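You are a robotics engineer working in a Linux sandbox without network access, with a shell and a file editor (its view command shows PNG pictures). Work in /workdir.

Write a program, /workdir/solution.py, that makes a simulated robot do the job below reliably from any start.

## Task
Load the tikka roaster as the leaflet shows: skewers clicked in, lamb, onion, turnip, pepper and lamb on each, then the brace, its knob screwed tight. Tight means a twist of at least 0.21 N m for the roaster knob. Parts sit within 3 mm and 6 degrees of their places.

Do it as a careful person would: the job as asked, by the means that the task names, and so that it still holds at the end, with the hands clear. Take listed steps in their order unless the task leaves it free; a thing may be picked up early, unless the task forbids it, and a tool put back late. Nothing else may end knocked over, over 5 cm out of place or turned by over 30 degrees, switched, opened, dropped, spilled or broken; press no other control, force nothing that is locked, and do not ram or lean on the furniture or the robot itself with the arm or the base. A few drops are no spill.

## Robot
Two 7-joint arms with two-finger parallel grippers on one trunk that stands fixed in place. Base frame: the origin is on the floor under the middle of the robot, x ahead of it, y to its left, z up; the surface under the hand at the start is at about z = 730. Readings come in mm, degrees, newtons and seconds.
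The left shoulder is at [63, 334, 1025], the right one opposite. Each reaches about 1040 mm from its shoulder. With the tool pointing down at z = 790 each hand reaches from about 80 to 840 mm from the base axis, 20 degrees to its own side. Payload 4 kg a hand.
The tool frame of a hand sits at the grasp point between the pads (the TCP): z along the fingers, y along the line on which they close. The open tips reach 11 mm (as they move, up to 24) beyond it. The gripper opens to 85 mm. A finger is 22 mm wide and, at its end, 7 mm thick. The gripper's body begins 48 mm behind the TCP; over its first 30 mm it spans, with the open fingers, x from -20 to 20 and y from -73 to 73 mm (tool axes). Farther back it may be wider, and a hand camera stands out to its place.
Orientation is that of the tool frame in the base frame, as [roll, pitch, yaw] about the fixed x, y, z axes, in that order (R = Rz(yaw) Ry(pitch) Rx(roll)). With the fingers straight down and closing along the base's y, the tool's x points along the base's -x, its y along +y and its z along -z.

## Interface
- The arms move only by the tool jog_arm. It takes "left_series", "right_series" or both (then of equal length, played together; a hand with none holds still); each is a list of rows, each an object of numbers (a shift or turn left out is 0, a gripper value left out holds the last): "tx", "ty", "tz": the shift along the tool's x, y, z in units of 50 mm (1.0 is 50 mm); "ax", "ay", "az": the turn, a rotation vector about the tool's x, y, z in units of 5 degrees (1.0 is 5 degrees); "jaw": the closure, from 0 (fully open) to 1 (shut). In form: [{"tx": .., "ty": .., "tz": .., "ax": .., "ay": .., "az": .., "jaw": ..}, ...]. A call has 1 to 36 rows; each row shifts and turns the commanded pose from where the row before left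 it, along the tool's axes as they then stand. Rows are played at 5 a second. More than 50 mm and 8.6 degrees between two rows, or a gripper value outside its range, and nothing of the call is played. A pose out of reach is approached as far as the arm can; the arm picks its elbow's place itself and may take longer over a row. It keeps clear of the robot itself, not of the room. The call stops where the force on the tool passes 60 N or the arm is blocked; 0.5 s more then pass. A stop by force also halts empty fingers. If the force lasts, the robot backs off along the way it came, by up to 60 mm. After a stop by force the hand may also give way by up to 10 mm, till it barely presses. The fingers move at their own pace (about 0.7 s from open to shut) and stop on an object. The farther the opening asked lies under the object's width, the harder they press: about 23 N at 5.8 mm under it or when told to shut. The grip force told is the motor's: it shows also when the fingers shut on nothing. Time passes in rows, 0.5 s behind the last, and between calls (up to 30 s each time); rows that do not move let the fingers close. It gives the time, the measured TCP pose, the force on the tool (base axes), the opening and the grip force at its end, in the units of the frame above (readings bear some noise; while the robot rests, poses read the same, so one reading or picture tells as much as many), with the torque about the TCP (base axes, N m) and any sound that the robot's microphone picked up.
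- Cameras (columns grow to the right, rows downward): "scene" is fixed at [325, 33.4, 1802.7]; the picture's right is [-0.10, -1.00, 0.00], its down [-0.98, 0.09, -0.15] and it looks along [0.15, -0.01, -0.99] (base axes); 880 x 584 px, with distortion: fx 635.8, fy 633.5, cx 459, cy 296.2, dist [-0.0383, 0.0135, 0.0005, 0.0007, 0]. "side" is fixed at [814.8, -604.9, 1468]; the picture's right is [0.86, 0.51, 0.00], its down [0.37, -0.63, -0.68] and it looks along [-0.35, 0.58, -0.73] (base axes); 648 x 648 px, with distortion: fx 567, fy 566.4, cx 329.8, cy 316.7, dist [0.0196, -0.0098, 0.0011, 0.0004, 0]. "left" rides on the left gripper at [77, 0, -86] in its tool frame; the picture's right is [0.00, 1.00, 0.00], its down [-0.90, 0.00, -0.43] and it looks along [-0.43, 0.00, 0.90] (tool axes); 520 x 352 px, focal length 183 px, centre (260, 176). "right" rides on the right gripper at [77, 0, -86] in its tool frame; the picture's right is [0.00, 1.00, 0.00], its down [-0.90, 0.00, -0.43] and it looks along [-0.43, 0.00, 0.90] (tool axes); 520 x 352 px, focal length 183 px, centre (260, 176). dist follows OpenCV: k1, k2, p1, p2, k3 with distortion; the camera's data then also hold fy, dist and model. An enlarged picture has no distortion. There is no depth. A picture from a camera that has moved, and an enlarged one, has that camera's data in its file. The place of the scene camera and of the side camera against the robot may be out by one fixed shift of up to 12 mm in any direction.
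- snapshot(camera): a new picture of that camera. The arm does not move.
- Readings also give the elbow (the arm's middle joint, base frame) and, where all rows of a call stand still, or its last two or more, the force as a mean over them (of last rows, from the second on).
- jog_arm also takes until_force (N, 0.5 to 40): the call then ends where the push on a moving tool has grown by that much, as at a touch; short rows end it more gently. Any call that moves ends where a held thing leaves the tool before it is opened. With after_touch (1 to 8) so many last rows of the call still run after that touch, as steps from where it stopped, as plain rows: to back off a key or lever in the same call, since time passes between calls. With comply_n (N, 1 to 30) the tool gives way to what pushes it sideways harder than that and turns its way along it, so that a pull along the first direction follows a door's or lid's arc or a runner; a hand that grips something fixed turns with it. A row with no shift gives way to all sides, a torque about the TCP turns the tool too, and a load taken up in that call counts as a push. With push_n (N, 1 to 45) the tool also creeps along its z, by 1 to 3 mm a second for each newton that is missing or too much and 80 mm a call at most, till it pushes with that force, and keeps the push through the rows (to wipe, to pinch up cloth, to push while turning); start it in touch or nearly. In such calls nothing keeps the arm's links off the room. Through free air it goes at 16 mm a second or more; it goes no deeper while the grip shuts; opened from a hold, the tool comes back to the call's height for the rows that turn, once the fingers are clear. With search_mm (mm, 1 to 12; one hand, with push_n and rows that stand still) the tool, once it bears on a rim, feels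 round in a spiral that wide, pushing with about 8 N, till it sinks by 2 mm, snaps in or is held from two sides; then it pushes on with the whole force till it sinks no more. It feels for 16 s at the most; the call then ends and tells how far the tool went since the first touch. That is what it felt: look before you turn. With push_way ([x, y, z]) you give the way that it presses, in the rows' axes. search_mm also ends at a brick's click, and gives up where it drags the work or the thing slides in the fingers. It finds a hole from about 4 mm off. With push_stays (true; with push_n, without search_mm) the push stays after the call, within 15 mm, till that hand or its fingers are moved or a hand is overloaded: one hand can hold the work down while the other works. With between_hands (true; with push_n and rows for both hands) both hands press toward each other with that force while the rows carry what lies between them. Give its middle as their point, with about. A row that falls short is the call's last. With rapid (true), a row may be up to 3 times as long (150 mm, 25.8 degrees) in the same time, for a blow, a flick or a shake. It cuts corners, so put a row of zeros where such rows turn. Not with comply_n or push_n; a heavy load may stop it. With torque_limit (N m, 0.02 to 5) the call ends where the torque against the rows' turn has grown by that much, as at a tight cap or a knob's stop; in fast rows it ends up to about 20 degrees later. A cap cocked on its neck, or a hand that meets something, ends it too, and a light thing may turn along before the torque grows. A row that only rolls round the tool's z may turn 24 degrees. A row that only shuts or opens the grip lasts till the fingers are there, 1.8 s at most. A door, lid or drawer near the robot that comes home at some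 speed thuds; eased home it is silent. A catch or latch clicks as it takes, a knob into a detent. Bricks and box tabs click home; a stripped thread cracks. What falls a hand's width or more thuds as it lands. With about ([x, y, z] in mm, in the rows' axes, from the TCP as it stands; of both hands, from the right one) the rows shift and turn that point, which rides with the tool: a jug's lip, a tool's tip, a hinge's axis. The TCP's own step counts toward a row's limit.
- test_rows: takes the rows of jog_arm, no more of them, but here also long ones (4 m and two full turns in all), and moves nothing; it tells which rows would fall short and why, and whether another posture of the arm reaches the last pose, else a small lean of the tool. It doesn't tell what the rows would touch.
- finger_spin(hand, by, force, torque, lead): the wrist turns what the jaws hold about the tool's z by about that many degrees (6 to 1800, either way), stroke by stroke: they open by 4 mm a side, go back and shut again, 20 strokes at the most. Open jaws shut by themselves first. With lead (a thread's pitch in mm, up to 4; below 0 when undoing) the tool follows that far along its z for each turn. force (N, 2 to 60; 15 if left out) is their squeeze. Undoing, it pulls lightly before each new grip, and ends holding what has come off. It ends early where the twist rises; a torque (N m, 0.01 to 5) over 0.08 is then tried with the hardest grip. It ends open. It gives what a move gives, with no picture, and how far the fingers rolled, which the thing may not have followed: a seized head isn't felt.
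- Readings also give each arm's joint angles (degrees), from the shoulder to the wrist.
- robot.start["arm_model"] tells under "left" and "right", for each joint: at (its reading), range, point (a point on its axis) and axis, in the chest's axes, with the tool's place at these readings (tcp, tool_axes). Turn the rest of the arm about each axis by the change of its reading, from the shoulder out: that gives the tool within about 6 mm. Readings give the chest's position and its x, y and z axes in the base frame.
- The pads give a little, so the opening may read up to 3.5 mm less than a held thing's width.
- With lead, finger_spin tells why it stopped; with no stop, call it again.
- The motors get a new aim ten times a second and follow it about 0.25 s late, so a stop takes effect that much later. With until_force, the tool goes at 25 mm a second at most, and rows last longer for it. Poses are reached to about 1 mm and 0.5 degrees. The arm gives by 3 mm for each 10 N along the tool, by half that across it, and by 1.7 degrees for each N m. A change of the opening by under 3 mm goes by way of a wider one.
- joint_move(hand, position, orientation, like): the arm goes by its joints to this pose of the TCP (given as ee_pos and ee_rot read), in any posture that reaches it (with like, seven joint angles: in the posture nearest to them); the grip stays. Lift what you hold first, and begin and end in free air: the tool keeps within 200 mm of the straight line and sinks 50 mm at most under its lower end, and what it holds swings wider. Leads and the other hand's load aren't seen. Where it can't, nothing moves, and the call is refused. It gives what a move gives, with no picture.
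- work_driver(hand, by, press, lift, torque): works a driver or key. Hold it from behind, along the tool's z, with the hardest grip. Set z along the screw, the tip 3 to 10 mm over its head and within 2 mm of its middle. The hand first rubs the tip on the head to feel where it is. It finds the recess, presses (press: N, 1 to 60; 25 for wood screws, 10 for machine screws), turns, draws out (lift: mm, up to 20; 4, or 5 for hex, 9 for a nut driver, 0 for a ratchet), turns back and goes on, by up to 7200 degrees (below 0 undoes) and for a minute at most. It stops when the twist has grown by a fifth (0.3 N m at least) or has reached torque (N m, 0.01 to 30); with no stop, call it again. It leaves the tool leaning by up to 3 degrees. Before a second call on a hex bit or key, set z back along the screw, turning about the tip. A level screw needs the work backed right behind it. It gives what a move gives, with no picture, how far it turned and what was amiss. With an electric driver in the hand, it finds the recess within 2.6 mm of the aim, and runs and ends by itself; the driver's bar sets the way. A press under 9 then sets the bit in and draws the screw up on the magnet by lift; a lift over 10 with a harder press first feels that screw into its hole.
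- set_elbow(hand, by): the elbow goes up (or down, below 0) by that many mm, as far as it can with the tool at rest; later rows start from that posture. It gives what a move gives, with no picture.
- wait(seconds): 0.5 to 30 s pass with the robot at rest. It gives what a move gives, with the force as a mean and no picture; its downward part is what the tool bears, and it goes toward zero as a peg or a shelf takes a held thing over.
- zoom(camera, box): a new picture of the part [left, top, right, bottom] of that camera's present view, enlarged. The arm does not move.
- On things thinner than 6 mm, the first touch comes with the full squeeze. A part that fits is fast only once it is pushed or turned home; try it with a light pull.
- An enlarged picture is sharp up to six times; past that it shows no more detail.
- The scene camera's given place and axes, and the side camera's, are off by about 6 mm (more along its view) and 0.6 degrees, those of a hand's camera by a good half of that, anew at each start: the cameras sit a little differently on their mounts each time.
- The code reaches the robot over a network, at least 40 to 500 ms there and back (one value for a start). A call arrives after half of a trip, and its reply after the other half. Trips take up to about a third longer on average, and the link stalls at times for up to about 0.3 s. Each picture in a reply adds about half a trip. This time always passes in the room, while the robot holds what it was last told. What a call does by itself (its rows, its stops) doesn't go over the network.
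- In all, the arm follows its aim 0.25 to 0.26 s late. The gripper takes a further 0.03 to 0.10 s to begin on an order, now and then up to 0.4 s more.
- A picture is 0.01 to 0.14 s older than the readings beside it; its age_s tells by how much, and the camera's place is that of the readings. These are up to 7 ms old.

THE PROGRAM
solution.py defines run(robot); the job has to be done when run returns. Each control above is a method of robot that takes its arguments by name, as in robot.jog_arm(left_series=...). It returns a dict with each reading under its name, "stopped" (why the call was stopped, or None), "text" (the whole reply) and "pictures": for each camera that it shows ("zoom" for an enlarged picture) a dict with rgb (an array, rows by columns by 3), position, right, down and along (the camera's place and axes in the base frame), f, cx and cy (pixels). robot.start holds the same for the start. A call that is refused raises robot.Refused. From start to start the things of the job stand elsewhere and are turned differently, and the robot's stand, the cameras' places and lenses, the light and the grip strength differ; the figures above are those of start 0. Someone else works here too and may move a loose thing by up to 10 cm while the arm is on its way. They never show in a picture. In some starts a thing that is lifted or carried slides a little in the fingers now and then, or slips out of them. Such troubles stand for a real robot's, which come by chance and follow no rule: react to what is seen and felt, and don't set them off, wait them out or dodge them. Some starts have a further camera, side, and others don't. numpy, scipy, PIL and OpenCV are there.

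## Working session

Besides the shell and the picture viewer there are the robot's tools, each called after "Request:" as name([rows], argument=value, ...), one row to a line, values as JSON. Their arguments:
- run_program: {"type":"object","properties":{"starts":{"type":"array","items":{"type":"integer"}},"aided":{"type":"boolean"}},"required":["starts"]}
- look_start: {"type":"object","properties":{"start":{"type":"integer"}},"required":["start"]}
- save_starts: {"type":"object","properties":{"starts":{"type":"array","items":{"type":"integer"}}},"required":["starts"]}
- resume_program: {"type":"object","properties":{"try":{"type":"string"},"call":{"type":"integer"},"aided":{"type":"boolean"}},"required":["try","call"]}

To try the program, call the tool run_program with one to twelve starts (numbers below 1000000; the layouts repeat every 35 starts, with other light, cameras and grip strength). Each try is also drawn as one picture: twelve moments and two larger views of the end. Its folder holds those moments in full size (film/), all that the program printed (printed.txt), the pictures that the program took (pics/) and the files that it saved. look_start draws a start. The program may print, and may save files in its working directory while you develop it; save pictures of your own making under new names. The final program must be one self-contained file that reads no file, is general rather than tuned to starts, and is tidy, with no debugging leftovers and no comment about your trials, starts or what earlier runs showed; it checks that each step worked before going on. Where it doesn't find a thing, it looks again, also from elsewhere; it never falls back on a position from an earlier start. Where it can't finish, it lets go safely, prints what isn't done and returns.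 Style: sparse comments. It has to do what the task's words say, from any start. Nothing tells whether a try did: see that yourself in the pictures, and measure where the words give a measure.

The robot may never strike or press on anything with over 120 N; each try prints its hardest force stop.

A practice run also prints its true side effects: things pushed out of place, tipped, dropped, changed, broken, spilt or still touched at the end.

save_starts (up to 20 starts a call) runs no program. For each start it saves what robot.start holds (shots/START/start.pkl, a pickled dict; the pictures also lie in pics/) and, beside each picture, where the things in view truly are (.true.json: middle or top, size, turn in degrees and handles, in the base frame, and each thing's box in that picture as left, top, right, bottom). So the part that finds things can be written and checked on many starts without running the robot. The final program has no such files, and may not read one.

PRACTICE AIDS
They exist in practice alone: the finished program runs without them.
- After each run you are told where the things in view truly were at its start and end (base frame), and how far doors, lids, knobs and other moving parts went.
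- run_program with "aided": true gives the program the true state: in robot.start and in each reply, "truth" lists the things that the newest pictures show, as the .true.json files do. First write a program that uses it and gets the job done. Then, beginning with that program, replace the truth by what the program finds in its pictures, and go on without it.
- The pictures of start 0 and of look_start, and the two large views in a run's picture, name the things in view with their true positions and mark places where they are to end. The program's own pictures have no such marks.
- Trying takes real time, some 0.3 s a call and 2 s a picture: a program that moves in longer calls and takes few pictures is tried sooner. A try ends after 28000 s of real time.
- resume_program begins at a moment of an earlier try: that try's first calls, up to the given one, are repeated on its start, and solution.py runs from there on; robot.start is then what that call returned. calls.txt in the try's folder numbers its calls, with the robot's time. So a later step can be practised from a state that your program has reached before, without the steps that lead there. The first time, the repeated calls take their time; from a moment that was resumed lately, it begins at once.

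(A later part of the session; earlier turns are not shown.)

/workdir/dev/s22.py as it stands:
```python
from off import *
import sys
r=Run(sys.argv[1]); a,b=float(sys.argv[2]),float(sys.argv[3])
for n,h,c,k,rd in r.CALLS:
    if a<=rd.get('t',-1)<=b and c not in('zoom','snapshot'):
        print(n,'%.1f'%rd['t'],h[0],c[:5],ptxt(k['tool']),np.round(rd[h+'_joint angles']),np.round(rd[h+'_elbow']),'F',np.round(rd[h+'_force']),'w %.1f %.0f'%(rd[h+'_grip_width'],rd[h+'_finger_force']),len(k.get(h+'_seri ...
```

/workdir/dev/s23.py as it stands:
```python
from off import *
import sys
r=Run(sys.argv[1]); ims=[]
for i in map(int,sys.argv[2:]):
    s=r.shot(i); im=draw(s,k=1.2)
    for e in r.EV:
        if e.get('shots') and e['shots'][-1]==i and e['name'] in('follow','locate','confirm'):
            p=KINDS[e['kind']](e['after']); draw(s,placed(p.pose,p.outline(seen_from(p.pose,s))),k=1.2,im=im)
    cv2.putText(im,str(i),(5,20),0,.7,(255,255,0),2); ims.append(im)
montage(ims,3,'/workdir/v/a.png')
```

View /workdir/v/a.png

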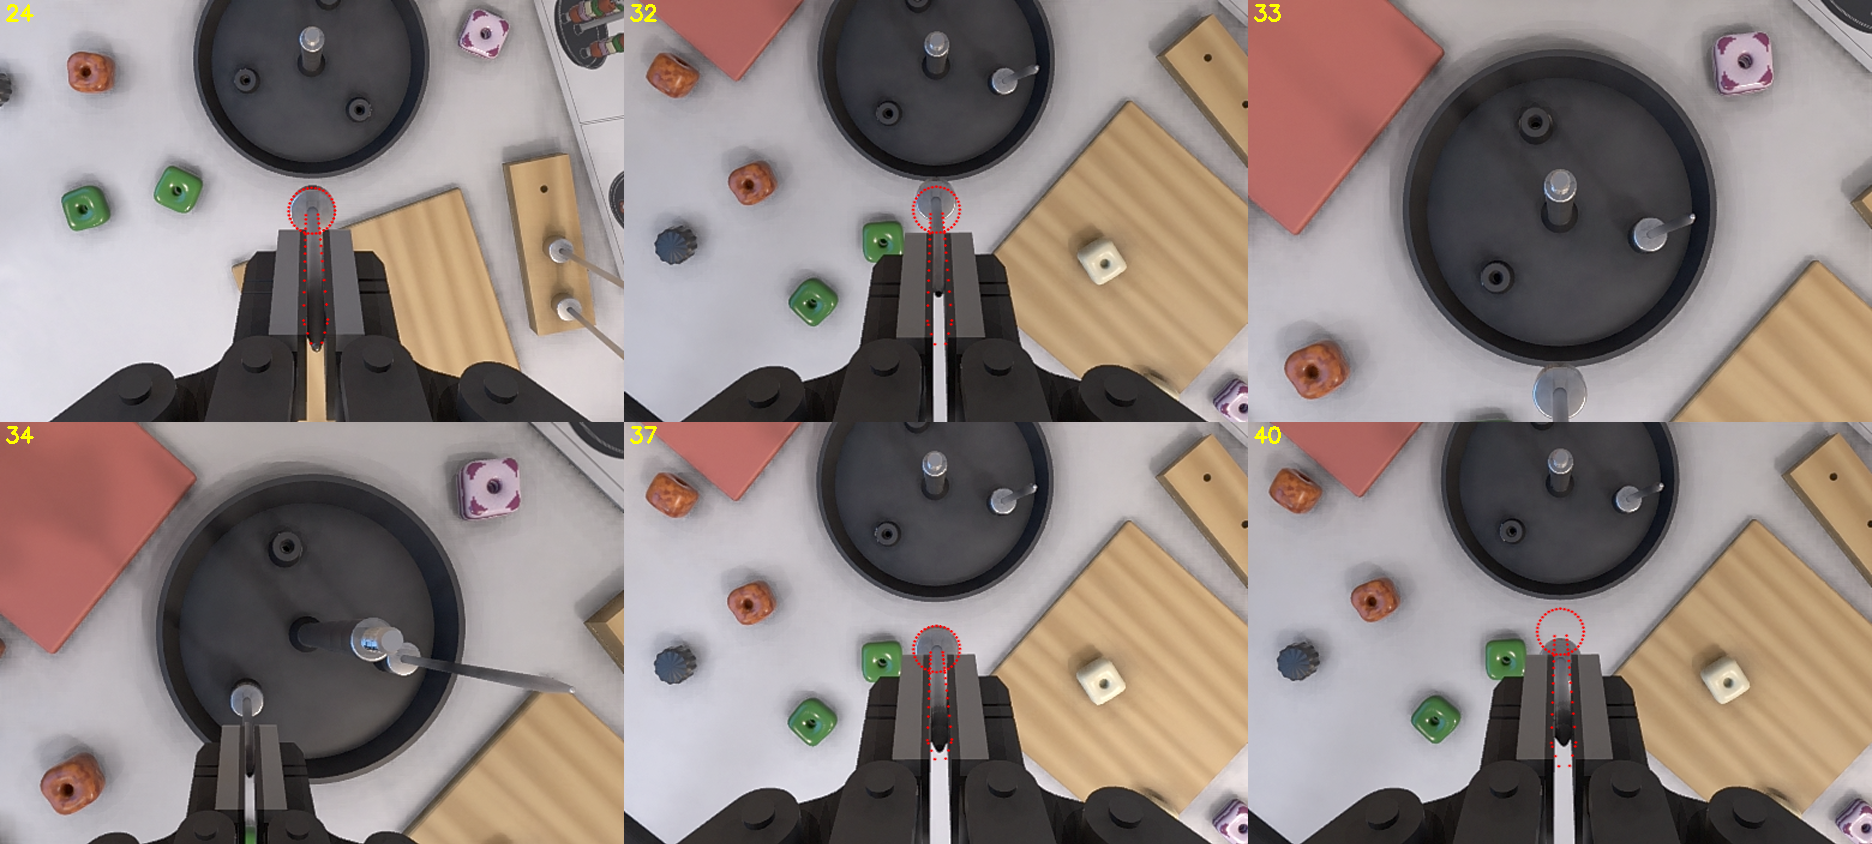

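```bash
cd /workdir; awk '$1>1110 && $1<1200' runs/019_start5/log.txt | grep -vE "swing" | cut -c1-200; echo; awk '$1>925 && $1<1030' runs/019_start11/log.txt | grep -vE "swing" | cut -c1-200; echo;  awk '$1>1225 && $1<1300' runs/019_start34/log.txt | grep -vE "swing" | cut -c1-200; grep -h "follow brace" runs/01[6-9]_*/log.txt | cut -c14-120
```

```text
1111.6  696   follow lamb  d [0. 0. 0.] turn [0. 0. 0.] [0.69] err [ 0.1  0.3 -0.3] tilt 1 pic 210
1111.6  697   roaster q 0.76 [570.1  80.2] d [-0.8  0.2] 0.1 pic 211
1114.0  699   roaster q 0.76 [569.9  80. ] d [-0.2 -0.2] -0.3 pic 212
1122.7  704   enter lamb True l [513.8  81.  867.1] h-75 t22 want 25 got 25.7 side [-0.2  0.7] [ 1.  -0.4] F [-2.2  0.5  0.2] sq 9
1128.7  709   roaster q 0.72 [570.2  80.3] d [0.3 0.3] 0.4 pic 213
1128.7  709   confirm lamb True [0.72] pic 213
1128.7  709 CHOOSE Brace [722.  282.  752.4] doubt 0.00 lean 0 left 2
1128.7  709   picking brace cost 1.39 l [689.1 291.4 757.7] h-16 t24 open 26 held [29.1  0.  18.8] skew 0  0.1s
1135.1  715   locate brace True [721.4 283.8 752.3] d [-0.6  1.8 -0.1] lean 0 [0.75, 0.92]  pic 216
1135.1  715   picking brace cost 1.45 l [691.4 291.5 771.8] h-14 t-0 open 26 held [31.   0.  19.5] skew 0  0.1s
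1142.0  719   locate brace True [721.4 283.8 752.5] d [-0.1  0.   0.2] lean 0 [0.74, 0.79]  pic 217
1142.0  719   picking brace cost 0.89 l [691.3 291.5 772. ] h-14 t0 open 26 held [31.   0.  19.5] skew 0  0.1s
1148.5  722    jog_arm | stopped in row 7 (left hand): touch [691.3 291.9 771.8] F [-0.2  0.   0.4]
1149.5  723   at grip off [-0.   0.4  1. ]
1151.0  724   grasp brace w 12.1 F 24.6 force [ 0.5  0.  -0.1]
1157.2  728   follow brace  d [0. 0. 0.] turn [0. 0. 0.] [0.76]  pic 218
1157.2  729   roaster q 0.75 [570.7  80.4] d [0.5 0.2] -0.0 pic 219
1159.4  731   roaster q 0.62 [570.7  80.3] d [-0.1 -0.2] 0.0 pic 220
1165.5  735    jog_arm | stopped in row 9 (left hand): touch [540.9  80.4 923.6] F [-0.5 -0.2  0.4]
1165.5  735   enter brace False l [539.5  80.1 906.6] h0 t0 want 0 got 17.0 side [-0.5 -0. ] [1.4 0.3] F [-0.5 -0.2  0.4] sq 25
1165.5  735 >>> The brace didn't go in; looking again.
1167.9  737    jog_arm | stopped in row 1 (left hand): the held thing left the tool [538.7  80.4 945.4] F [-0.1  0.  -0.1]
1167.9  737 >>> Trying again: the brace left the fingers.
1171.8  741   roaster q 0.40 [570.6  80.4] d [-0.   0.1] 0.5 pic 221
1173.4  743   roaster q 0.43 [570.6  80.6] d [-0.   0.2] -0.7 pic 222
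1175.3  745   roaster q 0.42 [570.4  80.2] d [-0.2 -0.4] -0.2 pic 223
1175.3  745   confirm brace False [0.42, 0.19] pic 223
1175.3  745 LOOK brace [570.4  80.2 886. ]

 927.6  606   enter lamb True l [566.9  62.2 867.4] h-108 t12 want 25 got 25.7 side [-0.4  0.1] [1.2 0.7] F [0.  1.3 0.4] sq 13
 933.5  611   roaster q 0.73 [617.2  88.4] d [ 0.1 -0. ] 0.1 pic 175
 933.5  611   confirm lamb True [0.73] pic 175
 933.5  611 CHOOSE Brace [804.  316.  752.4] doubt 0.00 lean 0 left 2
 933.5  611   picking brace cost 1.42 l [772.7 302.1 757.7] h24 t24 open 26 held [29.1  0.  18.8] skew 0  0.2s
 942.3  617   locate brace True [804.7 316.2 751.2] d [ 0.7  0.2 -1.2] lean 0 [0.8, 0.99]  pic 178
 942.3  617   picking brace cost 2.18 l [771.6 302.  772.5] h23 t12 open 26 held [30.7 -0.  28.3] skew 0  0.1s
 946.0  620   locate brace True [804.6 316.6 752.2] d [-0.1  0.4  1. ] lean 0 [0.75, 0.94]  pic 179
 946.0  620   picking brace cost 2.01 l [771.5 302.3 773.6] h23 t12 open 26 held [30.7  0.  28.4] skew 0  0.1s
 954.2  624   at grip off [-1.3  0.2 -3.2]
 955.7  625   grasp brace w 12.1 F 37.1 force [ 0.5 -0.1  2.9]
 958.2  626    jog_arm | stopped in row 10 (left hand): the held thing left the tool [749.3 290.5 943.7] F [ 2.  -0.5  5.5]
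 958.2  626 >>> Trying again: the brace left the fingers.
 961.6  628 LOOK brace [804.6 316.6 752.2]
 986.4  641   found Brace[796 315 752]0.2 FallenBrace[797 315 752]0.5 pic 180 23s
 986.4  641 CHOOSE Brace [796.  314.6 752.4] doubt 0.25 lean 0 left 2
 986.4  641   picking brace cost inf 0.0s
 986.4  641 >>> Trying again: there is no safe grip on the brace.
 986.4  641 CHOOSE FallenBrace [797.2 314.6 751.8] doubt 0.46 lean 0 left 2
 986.4  641   picking brace cost inf 0.0s
 986.4  641 >>> Trying again: there is no safe grip on the brace.
 986.4  641 CHOOSE Brace [796.  314.6 752.4] doubt 0.50 lean 0 left 2
 986.4  641   picking brace cost inf 0.0s
 986.4  641 >>> Trying again: there is no safe grip on the brace.
 986.4  641 CHOOSE FallenBrace [797.2 314.6 751.8] doubt 0.71 lean 0 left 2
 986.4  641   picking brace cost inf 0.0s
 986.4  641 >>> Trying again: there is no safe grip on the brace.
 986.4  641 CHOOSE Brace [796.  314.6 752.4] doubt 0.75 lean 0 left 2
 986.4  641   picking brace cost inf 0.0s
 986.4  641 >>> Trying again: there is no safe grip on the brace.
 986.4  641 SURVEY
1021.3  665 stock bra[796 314]0.0 bra[798 314]0.5 kno[666 418]0.0
1021.3  665 SURVEY

1229.0  741   locate brace True [772.2 375.5 752. ] d [ 0.2  1.5 -0.4] lean 0 [0.65, 0.87]  pic 222
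1229.0  741   picking brace cost 2.20 l [738.1 364.  773.3] h19 t12 open 26 held [30.7  0.  28.3] skew -0  0.1s
1235.0  745   locate brace True [772.1 375.4 752.3] d [-0.  -0.1  0.3] lean 0 [0.71, 0.9]  pic 223
1235.0  745   picking brace cost 1.92 l [738.  364.  773.6] h18 t12 open 26 held [30.7 -0.  28.3] skew 0  0.1s
1243.3  749    jog_arm | stopped in row 9 (left hand): touch [738.3 363.6 770.8] F [-0.8 -0.3  0.7]
1244.5  750   at grip off [ 0.5 -0.3 -2.8]
1246.0  751   grasp brace w 12.1 F 41.8 force [-0.4  1.2  1.6]
1252.2  755   follow brace SLID d [ 0.3 -0.4  0.8] turn [ 0.2  1.3 -0. ] [0.81]  pic 224
1252.2  756   roaster q 0.67 [541.9 120.3] d [ 0.2 -0.1] 0.2 pic 225
1254.5  758   roaster q 0.95 [541.8 120.3] d [-0.1  0.1] 0.0 pic 226
1260.7  762    jog_arm | stopped in row 9 (left hand): touch [505.9 119.  920.7] F [-0.2 -1.1 -0.2]
1260.7  762   enter brace False l [505.3 119.5 904.5] h1 t13 want 0 got 16.2 side [-0.7  0.1] [ 0.6 -0.5] F [-0.2 -1.1 -0.2] sq 42
1260.7  762 >>> The brace didn't go in; looking again.
1264.7  766   roaster q 0.68 [541.8 120.2] d [ 0.  -0.2] 0.0 pic 227
1266.7  768   roaster q 0.84 [541.5 120.1] d [-0.3 -0.1] 0.0 pic 228
1275.8  772    jog_arm | stopped in row 23 (left hand): touch [506.1 118.8 905.7] F [-0.7  0.4  0.5]
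1275.8  772   enter brace True l [505.9 119.5 904.6] h1 t12 want 0 got 1.1 side [-0.5  0.9] [ 0.2 -0.7] F [-0.7  0.4  0.5] sq 42
1281.8  777   roaster q 0.48 [542.2 119.8] d [ 0.6 -0.3] 0.2 pic 229
1281.8  777   confirm brace True [0.48, 0.93] pic 229
1281.8  777 CHOOSE Knob [704. 260. 740.] doubt 0.00 lean 0 left 1
1281.8  777   picking knob cost 1.07 l [704.  260.  756.1] h0 t0 open 49 held [ 0.   0.  16.1] skew 0  1.6s
1289.4  783   locate knob True [704.4 261.4 739.3] d [ 0.4  1.4 -0.7] lean 0 [0.74]  pic 232
1289.4  783   picking knob cost 0.88 l [704.4 261.4 756.1] h0 t-0 open 49 held [-0.   0.  16.8] skew 0  0.8s
1293.9  786   locate knob True [704.3 261.2 738.8] d [-0.1 -0.1 -0.6] lean 0 [0.83]  pic 233
1293.9  786   picking knob cost 0.93 l [704.3 261.2 756.1] h0 t-0 open 49 held [ 0.   0.  17.3] skew 0  0.8s
 follow brace True d [0.4 0.3 0.2] turn [ 0.4  0.1 -0.2] [0.83]  pic 250
 follow brace True d [0.  0.1 0.1] turn [ 0.  -0.3  0.2] [0.88]  pic 253
 follow brace True d [-0.  -0.1  0.7] turn [ 0.1 -0.   0.1] [0.79]  pic 206
 follow brace True d [-0.1  0.   0.1] turn [ 0.1 -0.2 -0.1] [0.78]  pic 208
 follow brace SLID d [1.  0.2 0.7] turn [ 0.2  0.7 -0.3] [0.85]  pic 168
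 follow brace SLID d [ 0.5 -0.3  1.4] turn [-0.2  1.8  0.2] [0.86]  pic 168
 follow brace SLID d [-0.   0.   0.9] turn [ 0.1  1.  -0. ] [0.86]  pic 173
 follow brace SLID d [-0.1 -0.   0.4] turn [ 0.2 -0.5  0.3] [0.79]  pic 179
 follow brace SLID d [ 0.3 -0.2  0.6] turn [-0.2  0.1 -0.1] [0.85]  pic 168
 follow brace  d [0. 0. 0.] turn [0. 0. 0.] [0.81]  pic 168
 follow brace SLID d [-0.  -0.3  0.9] turn [0.1 0.4 0.2] [0.8]  pic 168
 follow brace SLID d [ 1.  -0.2  0.9] turn [0.4 1.1 0.2] [0.8]  pic 173
 follow brace SLID d [0.3 0.2 0.7] turn [ 0.2  1.1 -0.1] [0.9]  pic 168
 follow brace SLID d [1.5 0.1 0.9] turn [-0.   0.6  0. ] [0.83]  pic 168
 follow brace SLID d [-0.   0.   1.1] turn [ 0.2  1.7 -0.3] [0.84]  pic 216
 follow brace SLID d [0.7 0.2 0.8] turn [0.1 0.5 0.2] [0.81]  pic 173
 follow brace SLID d [ 0.3 -0.1  0.2] turn [ 0.1 -0.8  0.1] [0.76]  pic 173
 follow brace SLID d [ 0.3 -0.4  0.8] turn [ 0.2  1.3 -0. ] [0.81]  pic 224
 follow brace SLID d [0.9 0.2 1. ] turn [ 0.1  1.1 -0.2] [0.84]  pic 168
 follow brace  d [0. 0. 0.] turn [0. 0. 0.] [0.76]  pic 218
```

```bash
cd /workdir/dev; python s22.py 019_5 1148 1172; python s22.py 019_11 945 962; python s23.py 019_5 218 219 220 221 222 223; cp ../v/a.png ../v/b.png; python s23.py 019_11 178 179 180 181 182 183; grep -E "heard|thud" ../runs/019_start11/log.txt | tail -3
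```

```text
722 1148.5 l jog_a [691. 292. 772.] h-14 t0 [  8.  59.  10.  62. -10.  60.  17.] [ 417.  289. 1239.] F [-0.  0.  0.] w 25.5 0 9 stopped in row 7 (left hand): the force on the too
723 1149.5 l jog_a [691. 292. 773.] h-14 t0 [  8.  59.  10.  62. -10.  60.  17.] [ 418.  287. 1242.] F [ 0. -1.  0.] w 25.5 0 2 
724 1151.0 l jog_a [691. 292. 773.] h-14 t0 [  8.  59.  10.  62. -10.  60.  17.] [ 418.  287. 1242.] F [ 0.  0. -0.] w 12.1 25 2 
725 1153.5 l jog_a [687. 293. 972.] h-14 t-0 [ 7. 48. 10. 46. -8. 87. 15.] [ 372.  298. 1302.] F [ 1. -1. -0.] w 12.1 25 9 
726 1156.3 l joint [519.  81. 974.] h0 t0 [ 38.  32.  16.  77.  -9.  72. -21.] [ 239.  194. 1380.] F [-0.  1. -1.] w 12.1 25 0 
727 1157.2 l jog_a [518.  81. 975.] h0 t0 [ 38.  32.  16.  77.  -9.  72. -22.] [ 239.  194. 1380.] F [ 1.  0. -1.] w 12.1 25 1 
730 1159.4 l jog_a [540.  80. 936.] h0 t0 [ 36.  37.  16.  76. -10.  68. -20.] [ 268.  184. 1358.] F [-0. -1. -0.] w 12.1 25 4 
732 1160.9 l jog_a [540.  81. 937.] h0 t0 [ 37.  37.  16.  76. -10.  69. -20.] [ 265.  183. 1362.] F [ 0.  0. -1.] w 12.1 25 2 
733 1162.0 l jog_a [539.  79. 936.] h0 t0 [ 37.  36.  16.  77. -10.  68. -20.] [ 262.  188. 1364.] F [-0.  1. -1.] w 12.1 25 2 
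734 1163.1 l jog_a [539.  80. 937.] h0 t-0 [ 36.  37.  16.  76. -10.  69. -20.] [ 269.  186. 1359.] F [-1.  0. -1.] w 12.1 24 2 
735 1165.5 l jog_a [541.  80. 924.] h0 t0 [ 36.  37.  16.  78. -10.  66. -20.] [ 267.  182. 1357.] F [-0. -0.  0.] w 12.1 25 30 stopped in row 9 (left hand): the force on the too
736 1167.0 l jog_a [539.  80. 946.] h0 t1 [ 37.  36.  16.  76.  -9.  70. -21.] [ 262.  184. 1366.] F [ 0.  1. -1.] w 12.1 25 4 
737 1167.9 l jog_a [539.  80. 945.] h0 t1 [ 37.  36.  16.  76.  -9.  70. -21.] [ 262.  184. 1366.] F [-0.  0. -0.] w 0.1 21 3 stopped in row 1 (left hand): the held thing left 
738 1169.4 l jog_a [539.  80. 946.] h0 t1 [ 37.  36.  16.  76.  -9.  70. -21.] [ 262.  184. 1366.] F [ 0. -1.  0.] w 24.1 0 2 
739 1170.7 l jog_a [540.  80. 973.] h0 t1 [ 37.  35.  16.  72.  -9.  74. -21.] [ 260.  191. 1368.] F [ 0.  1. -1.] w 24.1 0 3 
740 1171.8 l jog_a [518.  82. 975.] h0 t0 [ 38.  32.  16.  77.  -9.  72. -22.] [ 242.  195. 1379.] F [-0.  0.  0.] w 70.3 0 2 
619 946.0 l jog_a [771. 300. 818.] h24 t12 [ 13.  60.  22.  53. -16.  59. -20.] [ 419.  251. 1232.] F [0. 0. 0.] w 25.9 0 6 
621 947.4 l jog_a [771. 302. 822.] h23 t12 [ 13.  60.  22.  53. -16.  58. -19.] [ 414.  252. 1234.] F [ 0.  0. -0.] w 25.9 0 2 
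622 949.2 l jog_a [772. 303. 802.] h24 t12 [ 13.  62.  22.  54. -16.  57. -20.] [ 424.  254. 1225.] F [ 0. -0. -1.] w 25.9 0 6 
623 951.2 l jog_a [772. 302. 778.] h23 t12 [ 13.  63.  22.  55. -16.  54. -19.] [ 430.  251. 1212.] F [-1.  1.  0.] w 25.9 0 7 
624 954.2 l jog_a [770. 302. 770.] h24 t12 [ 13.  64.  21.  55. -17.  54. -20.] [ 432.  248. 1208.] F [-0.  0.  2.] w 25.9 0 8 
625 955.7 l jog_a [770. 302. 771.] h23 t12 [ 13.  64.  21.  55. -17.  54. -20.] [ 430.  250. 1210.] F [ 0. -0.  3.] w 12.1 37 2 
626 958.2 l jog_a [749. 290. 944.] h23 t13 [ 15.  50.  24.  52. -14.  69. -20.] [ 376.  249. 1294.] F [ 2. -0.  6.] w 0.2 30 10 stopped in row 10 (left hand): the held thing left
627 960.4 l jog_a [748. 291. 938.] h23 t12 [ 15.  51.  24.  51. -14.  70. -21.] [ 374.  250. 1291.] F [ 0. -0.  1.] w 24.0 0 2 
628 961.6 l jog_a [749. 290. 976.] h23 t12 [ 14.  50.  24.  45. -14.  76. -21.] [ 376.  256. 1296.] F [-0.  1.  0.] w 24.0 0 3 
 161.0   97    jog_arm heard: snap | stopped in row 26 (right hand): touch [661.9  56.5 882.9] F [-0.7  0.   0.7]
 199.3  124    jog_arm heard: snap | stopped in row 26 (right hand): touch [617.7 141.2 882.6] F [-0.9  1.1  0. ]
 302.4  185    jog_arm heard: thud | None [662.6  57.3 869.3] F [ 0.2 -0.2 -0.3]
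```

View /workdir/v/b.png

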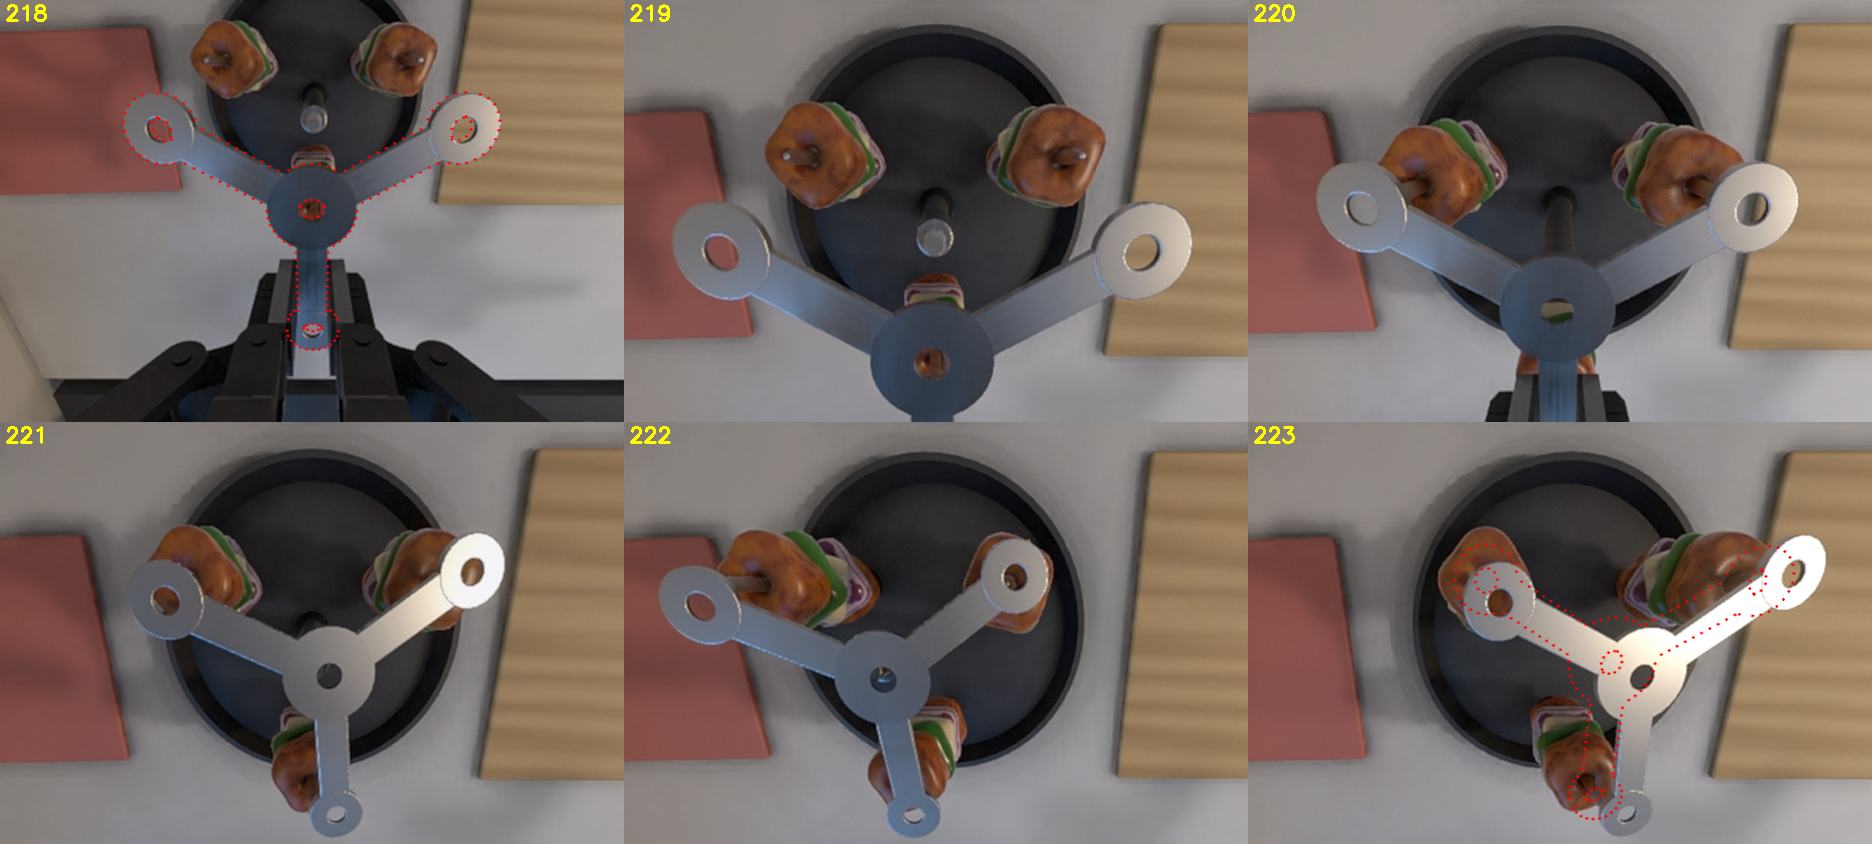

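View /workdir/v/a.png

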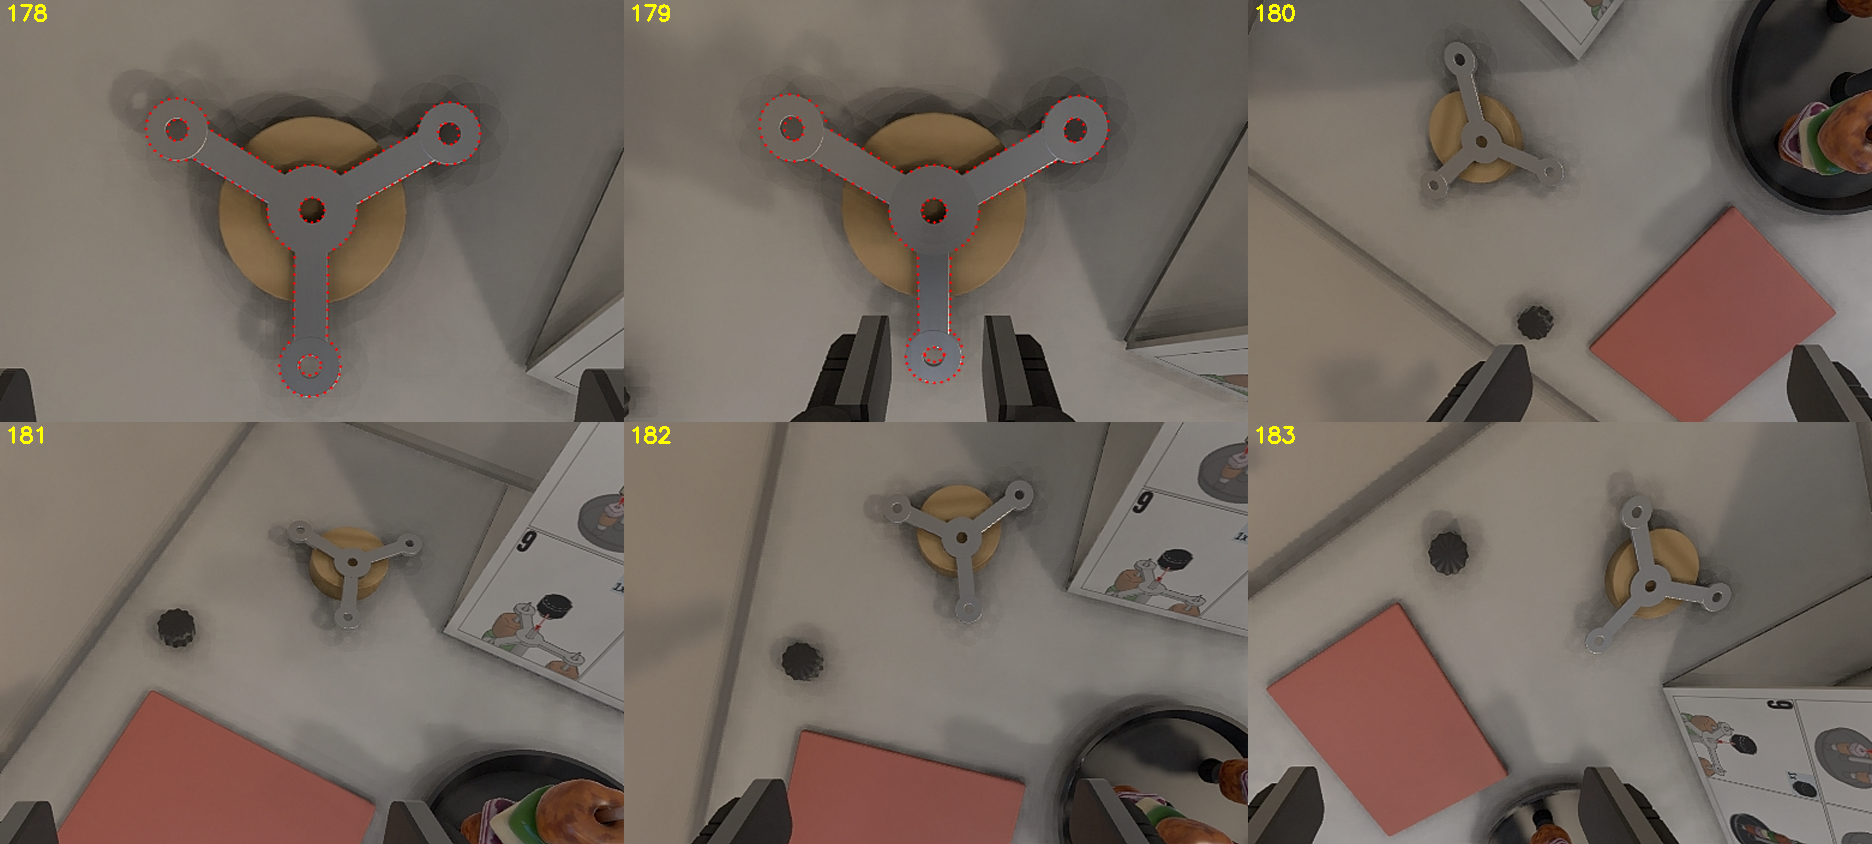

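```bash
cd /workdir; awk '$1>730 && $1<900' runs/019_start14/log.txt | grep -vE "swing|roaster q|route" | cut -c1-200; grep -H "held thing left" runs/01[5-9]_*/log.txt | cut -c6-150; grep -H "SLID" runs/01[7-9]_*/log.txt | grep -v brace | cut -c6-170
```

```text
 736.7  491   enter pepper True l [614.7  40.7 852.8] h-75 t22 want 25 got 24.7 side [ 0.6 -0.6] [-0.6  0.1] F [ 0.1 -0.1 -0.3] sq 8
 742.7  496   confirm pepper True [0.81] pic 139
 742.7  496 CHOOSE Lamb [632. 366. 743.] doubt 0.17 lean 0 left 5
 742.7  496   picking lamb cost 0.74 l [631.2 366.  757. ] h2 t22 open 49 held [-4.5  0.  13.3] skew 0  0.7s
 749.6  502   locate lamb True [632.2 366.8 745.5] d [0.2 0.8 2.5] lean 12 ['m0.30 l12'] err [-0.8 -0.2  2.5] tilt 0 pic 142
 749.6  502   picking lamb cost 0.75 l [631.8 366.  758.7] h-1 t18 open 49 held [-3.8  0.  12.7] skew 0  0.8s
 753.6  505   locate lamb True [632.  367.2 744.1] d [-0.2  0.4 -1.3] lean 13 ['m0.58 l13'] err [-1.   0.2  1.1] tilt 0 pic 143
 753.6  505   picking lamb cost 0.83 l [631.4 366.6 758.2] h-1 t18 open 49 held [-3.6 -0.  13.6] skew 0  0.5s
 759.8  508   at grip off [0.  1.2 0.2]
 761.2  509   grasp lamb w 31.4 F 8.4 force [ 0.3 -0.3 -0.1]
 769.1  513   follow lamb  d [0. 0. 0.] turn [0. 0. 0.] [0.42] err [-0.4  1.2  0.8] tilt 13 pic 144
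 776.9  520    jog_arm | stopped in row 7 (left hand): touch [614.3  42.9 918.9] F [-0.3  1.7 -1.2]
 776.9  520   enter lamb False l [614.3  41.5 867.3] h-75 t30 want 25 got 51.6 side [-0.1  0.2] [-0.   1.4] F [-0.3  1.7 -1.2] sq 8
 776.9  520 >>> The lamb didn't go in; looking again.
 788.0  529    jog_arm | stopped in row 8 (left hand): touch [614.1  42.8 917.3] F [-0.2  2.5 -0.8]
 788.0  529   enter lamb False l [614.1  41.8 867.3] h-75 t30 want 25 got 50.0 side [-0.1 -0.1] [0. 1.] F [-0.2  2.5 -0.8] sq 8
 788.0  529 >>> The lamb didn't go in; looking again.
 792.2  533   follow lamb  d [0. 0. 0.] turn [0. 0. 0.] [0.46] err [-0.7  1.   1.1] tilt 12 pic 149
 800.6  540    jog_arm | stopped in row 10 (left hand): touch [614.3  43.3 913.2] F [-0.3  2.7 -0.4]
 800.6  540   enter lamb False l [614.4  41.9 867.3] h-75 t30 want 25 got 45.9 side [ 0.5 -0.6] [-0.1  1.4] F [-0.3  2.7 -0.4] sq 8
 800.6  540 >>> The lamb didn't go in; looking again.
 805.0  544   follow lamb  d [0. 0. 0.] turn [0. 0. 0.] [0.52] err [-0.2  1.3  1.5] tilt 11 pic 152
 813.6  553   follow lamb  d [0. 0. 0.] turn [0. 0. 0.] [0.58] err [0.5 1.2 1. ] tilt 11 pic 156
 823.9  561   enter lamb True l [643.6  89.4 867.3] h-104 t30 want 17 got 17.0 side [-0.6  0.6] [0.  0.3] F [-0.9  0.1  0.1] sq 8
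 825.0  562    jog_arm heard: thud | None [643.7  89.7 884.4] F [ 0.2 -0.9 -0.5]
 832.7  570   confirm lamb True [0.61, 0.59] pic 161
 832.7  570 CHOOSE Lamb [372. 288. 743.] doubt 0.21 lean 0 left 4
 832.7  570   picking lamb cost 1.44 l [372.1 288.3 756.3] h-113 t12 open 49 held [-2.5  0.  13.1] skew -0  0.9s
 839.1  576   locate lamb True [372.9 288.2 743. ] d [0.9 0.2 0. ] lean 0 ['m0.36 l7'] err [-0.1  0.2  0. ] tilt 0 pic 164
 839.1  576   picking lamb cost 1.25 l [373.  288.5 756.3] h-110 t12 open 49 held [-2.5  0.  13.1] skew 0  0.5s
 843.0  579   locate lamb True [372.9 288.3 743. ] d [0.  0.1 0. ] lean 0 ['m0.53 l6'] err [-0.1  0.3  0. ] tilt 0 pic 165
 843.0  579   picking lamb cost 1.48 l [373.  288.6 756.3] h-109 t12 open 49 held [-2.5  0.  13.1] skew -0  0.7s
 849.2  582   at grip off [-1.  -0.3  1.6]
 850.8  583   grasp lamb w 32.7 F 8.9 force [ 0.1 -0.1  0.9]
 856.9  587   follow lamb  d [0. 0. 0.] turn [0. 0. 0.] [0.59] err [ 0.3  0.7 -0.3] tilt 0 pic 166
 864.8  593   enter lamb True l [568.3  33.5 868.5] h-95 t12 want 25 got 25.4 side [0.3 0.3] [ 0.  -0.7] F [ 0.1  0.  -0.4] sq 9
 866.0  594    jog_arm heard: thud | None [568.7  33.  893.5] F [ 0.4 -1.1 -0.6]
 873.3  602   confirm lamb False [0.58, 0.52] pic 171
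 873.3  602 >>> Trying again: the lamb doesn't show in its place.
 873.3  602 LOOK lamb [567.2  33.9 853.6]
 898.9  617   found Lamb[363 104 743]0.3 pic 172 16s
 898.9  617 SURVEY
016_start3/log.txt: 281.4  171    jog_arm | stopped in row 1 (left hand): the held thing left the tool [673.8 430.2 755. ] F [ 1.3 -0.4  0.8]
016_start3/log.txt: 415.2  255    jog_arm heard: thud | stopped in row 9 (left hand): the held thing left the tool [720.4 314.9 973.8] F [ 0.9 -0
016_start7/log.txt: 320.9  176    jog_arm | stopped in row 1 (left hand): the held thing left the tool [656.2 438.  757.8] F [ 0.  -0.2 -0.2]
017_start13/log.txt: 213.0  133    jog_arm | stopped in row 1 (right hand): the held thing left the tool [517.2 327.5 765.7] F [-0.6 -0.5  0.1]
017_start24/log.txt:1934.3 1368    jog_arm | stopped in row 1 (right hand): the held thing left the tool [337.6 -32.  757.8] F [ 1.3 -0.1 -0.9]
018_start16/log.txt: 208.1  122    jog_arm heard: thud | stopped in row 7 (right hand): the held thing left the tool [ 617.9  118.7 1047.1] F [ 0
019_start11/log.txt: 958.2  626    jog_arm | stopped in row 10 (left hand): the held thing left the tool [749.3 290.5 943.7] F [ 2.  -0.5  5.5]
019_start34/log.txt: 628.5  359    jog_arm | stopped in row 3 (right hand): the held thing left the tool [ 550.1 -245.   775.5] F [-1.1  0.7  0.9
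019_start5/log.txt:1167.9  737    jog_arm | stopped in row 1 (left hand): the held thing left the tool [538.7  80.4 945.4] F [-0.1  0.  -0.1]
018_start18/log.txt: 737.2  357   follow turnip SLID d [-1.5  0.2 -0.8] turn [ 0.1  0.7 -0.2] [0.88] err [0.4 0.1 0.5] tilt 1 pic 104
018_start18/log.txt:1121.3  573   follow lamb SLID d [ 1.5 -0.2  0.3] turn [-0.6  0.4  0.4] [0.6] err [ 0.1 -0.7  1.7] tilt 4 pic 160
018_start21/log.txt: 374.5  223   follow lamb SLID d [-1.5 -0.2 -0.8] turn [-0.2  0.6 -0.2] [0.88] err [-0.5  0.5  0.1] tilt 0 pic 69
019_start0/log.txt: 251.3  151   follow lamb SLID d [1.6 0.  1.9] turn [ 0.4 -0.6 -0.8] [0.74] err [0.7 0.2 0. ] tilt 178 pic 48
019_start12/log.txt: 177.2  110   follow skewer SLID d [-6.9  0.  -2.7] turn [-0.   3.8  0. ] [0.74]  pic 37
019_start19/log.txt: 672.5  418   follow onion SLID d [-1.6  0.3 -0.5] turn [ 0.1 -0.   0.2] [0.52] err [ 0.7 -0.8  0. ] tilt 0 pic 132
019_start2/log.txt: 160.0   81   follow skewer SLID d [ 9.1 -0.1  3. ] turn [ 0.1 -4.9 -0. ] [0.61]  pic 27
019_start34/log.txt: 289.5  162   follow lamb SLID d [ 1.1 -0.4  1.2] turn [-0.   0.3  0. ] [0.73] err [ 0.8  1.1 -1.6] tilt 178 pic 53
019_start34/log.txt: 408.9  233   follow lamb SLID d [-1.2 -0.2 -1. ] turn [ 0.   0.4 -0.3] [0.52] err [-0.1  0.3  0.3] tilt 1 pic 73
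019_start34/log.txt: 466.4  281   follow lamb SLID d [-1.2 -0.3 -1. ] turn [-0.   0.4 -0.3] [0.52] err [-0.1  0.5 -0.2] tilt 0 pic 96
```

```bash
cd /workdir; awk '$1>760 && $1<875' runs/019_start14/log.txt | grep -E "roaster q" | cut -c1-200; cd dev; sed -i "s/    cv2.putText/        if e['name']=='roaster' and e['shots'][-1]==i:\n            ro=Roaster(); ro.pose=e['after']; ro.braced=e['braced']; ro.stacks=[None if x is None else [KINDS[k.capitalize()](np.eye(4)) for k in x] for x in e['stacks']]; draw(s,placed(ro.pose,ro.outline(seen_from(ro.pose,s))),k=1.2,im=im,col=(0,255,255))\n    cv2.putText/" s23.py; python s23.py 019_14 143 144 146 151 154 158 159 161 168
```

```text
 769.1  514   roaster q 0.84 [587.   86.4] d [-0.4 -0. ] 0.1 pic 145
 771.7  516   roaster q 0.57 [587.2  86.4] d [ 0.2 -0. ] 0.0 pic 146
 781.2  524   roaster q 0.81 [587.3  86.2] d [ 0.  -0.2] -0.1 pic 147
 783.6  526   roaster q 0.52 [587.1  86.7] d [-0.2  0.4] -0.0 pic 148
 792.2  534   roaster q 0.84 [587.3  87.1] d [0.2 0.4] 0.1 pic 150
 794.8  536   roaster q 0.58 [587.3  86.8] d [ 0.  -0.2] 0.0 pic 151
 805.0  545   roaster q 0.82 [587.5  87.2] d [0.2 0.4] 0.0 pic 153
 807.5  547   roaster q 0.19 [590.   89.5] d [2.6 2.3] -0.0 pic 154
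 807.5  548   roaster q 0.78 [586.7  90.4] d [ 0.7 12.4] 0.0 pic 155
 807.5  548   roaster q 0.18 [587.7  90.6] d [1.1 0.2] 0.0 pic 155
 813.6  554   roaster q 0.59 [586.8  86.1] d [-0.9 -4.5] 2.5 pic 157
 815.8  556   roaster q 0.66 [587.4  86.5] d [0.6 0.5] -0.9 pic 158
 829.8  566   roaster q 0.60 [587.2  86.2] d [-0.2 -0.3] 0.8 pic 159
 831.1  568   roaster q 0.61 [587.4  86.1] d [ 0.2 -0.1] 4.1 pic 160
 832.7  570   roaster q 0.59 [586.9  86.4] d [-0.5  0.3] 2.8 pic 161
 856.9  588   roaster q 0.56 [587.   86.3] d [ 0.2 -0.1] 1.2 pic 167
 859.1  590   roaster q 0.97 [587.2  86.5] d [0.2 0.2] -0.2 pic 168
 870.3  598   roaster q 0.51 [587.1  86.3] d [-0.1 -0.3] -0.7 pic 169
 871.8  600   roaster q 0.58 [587.2  86.4] d [0.1 0.1] -0.6 pic 170
 873.3  602   roaster q 0.52 [586.9  86.3] d [-0.3 -0.1] 0.3 pic 171
```

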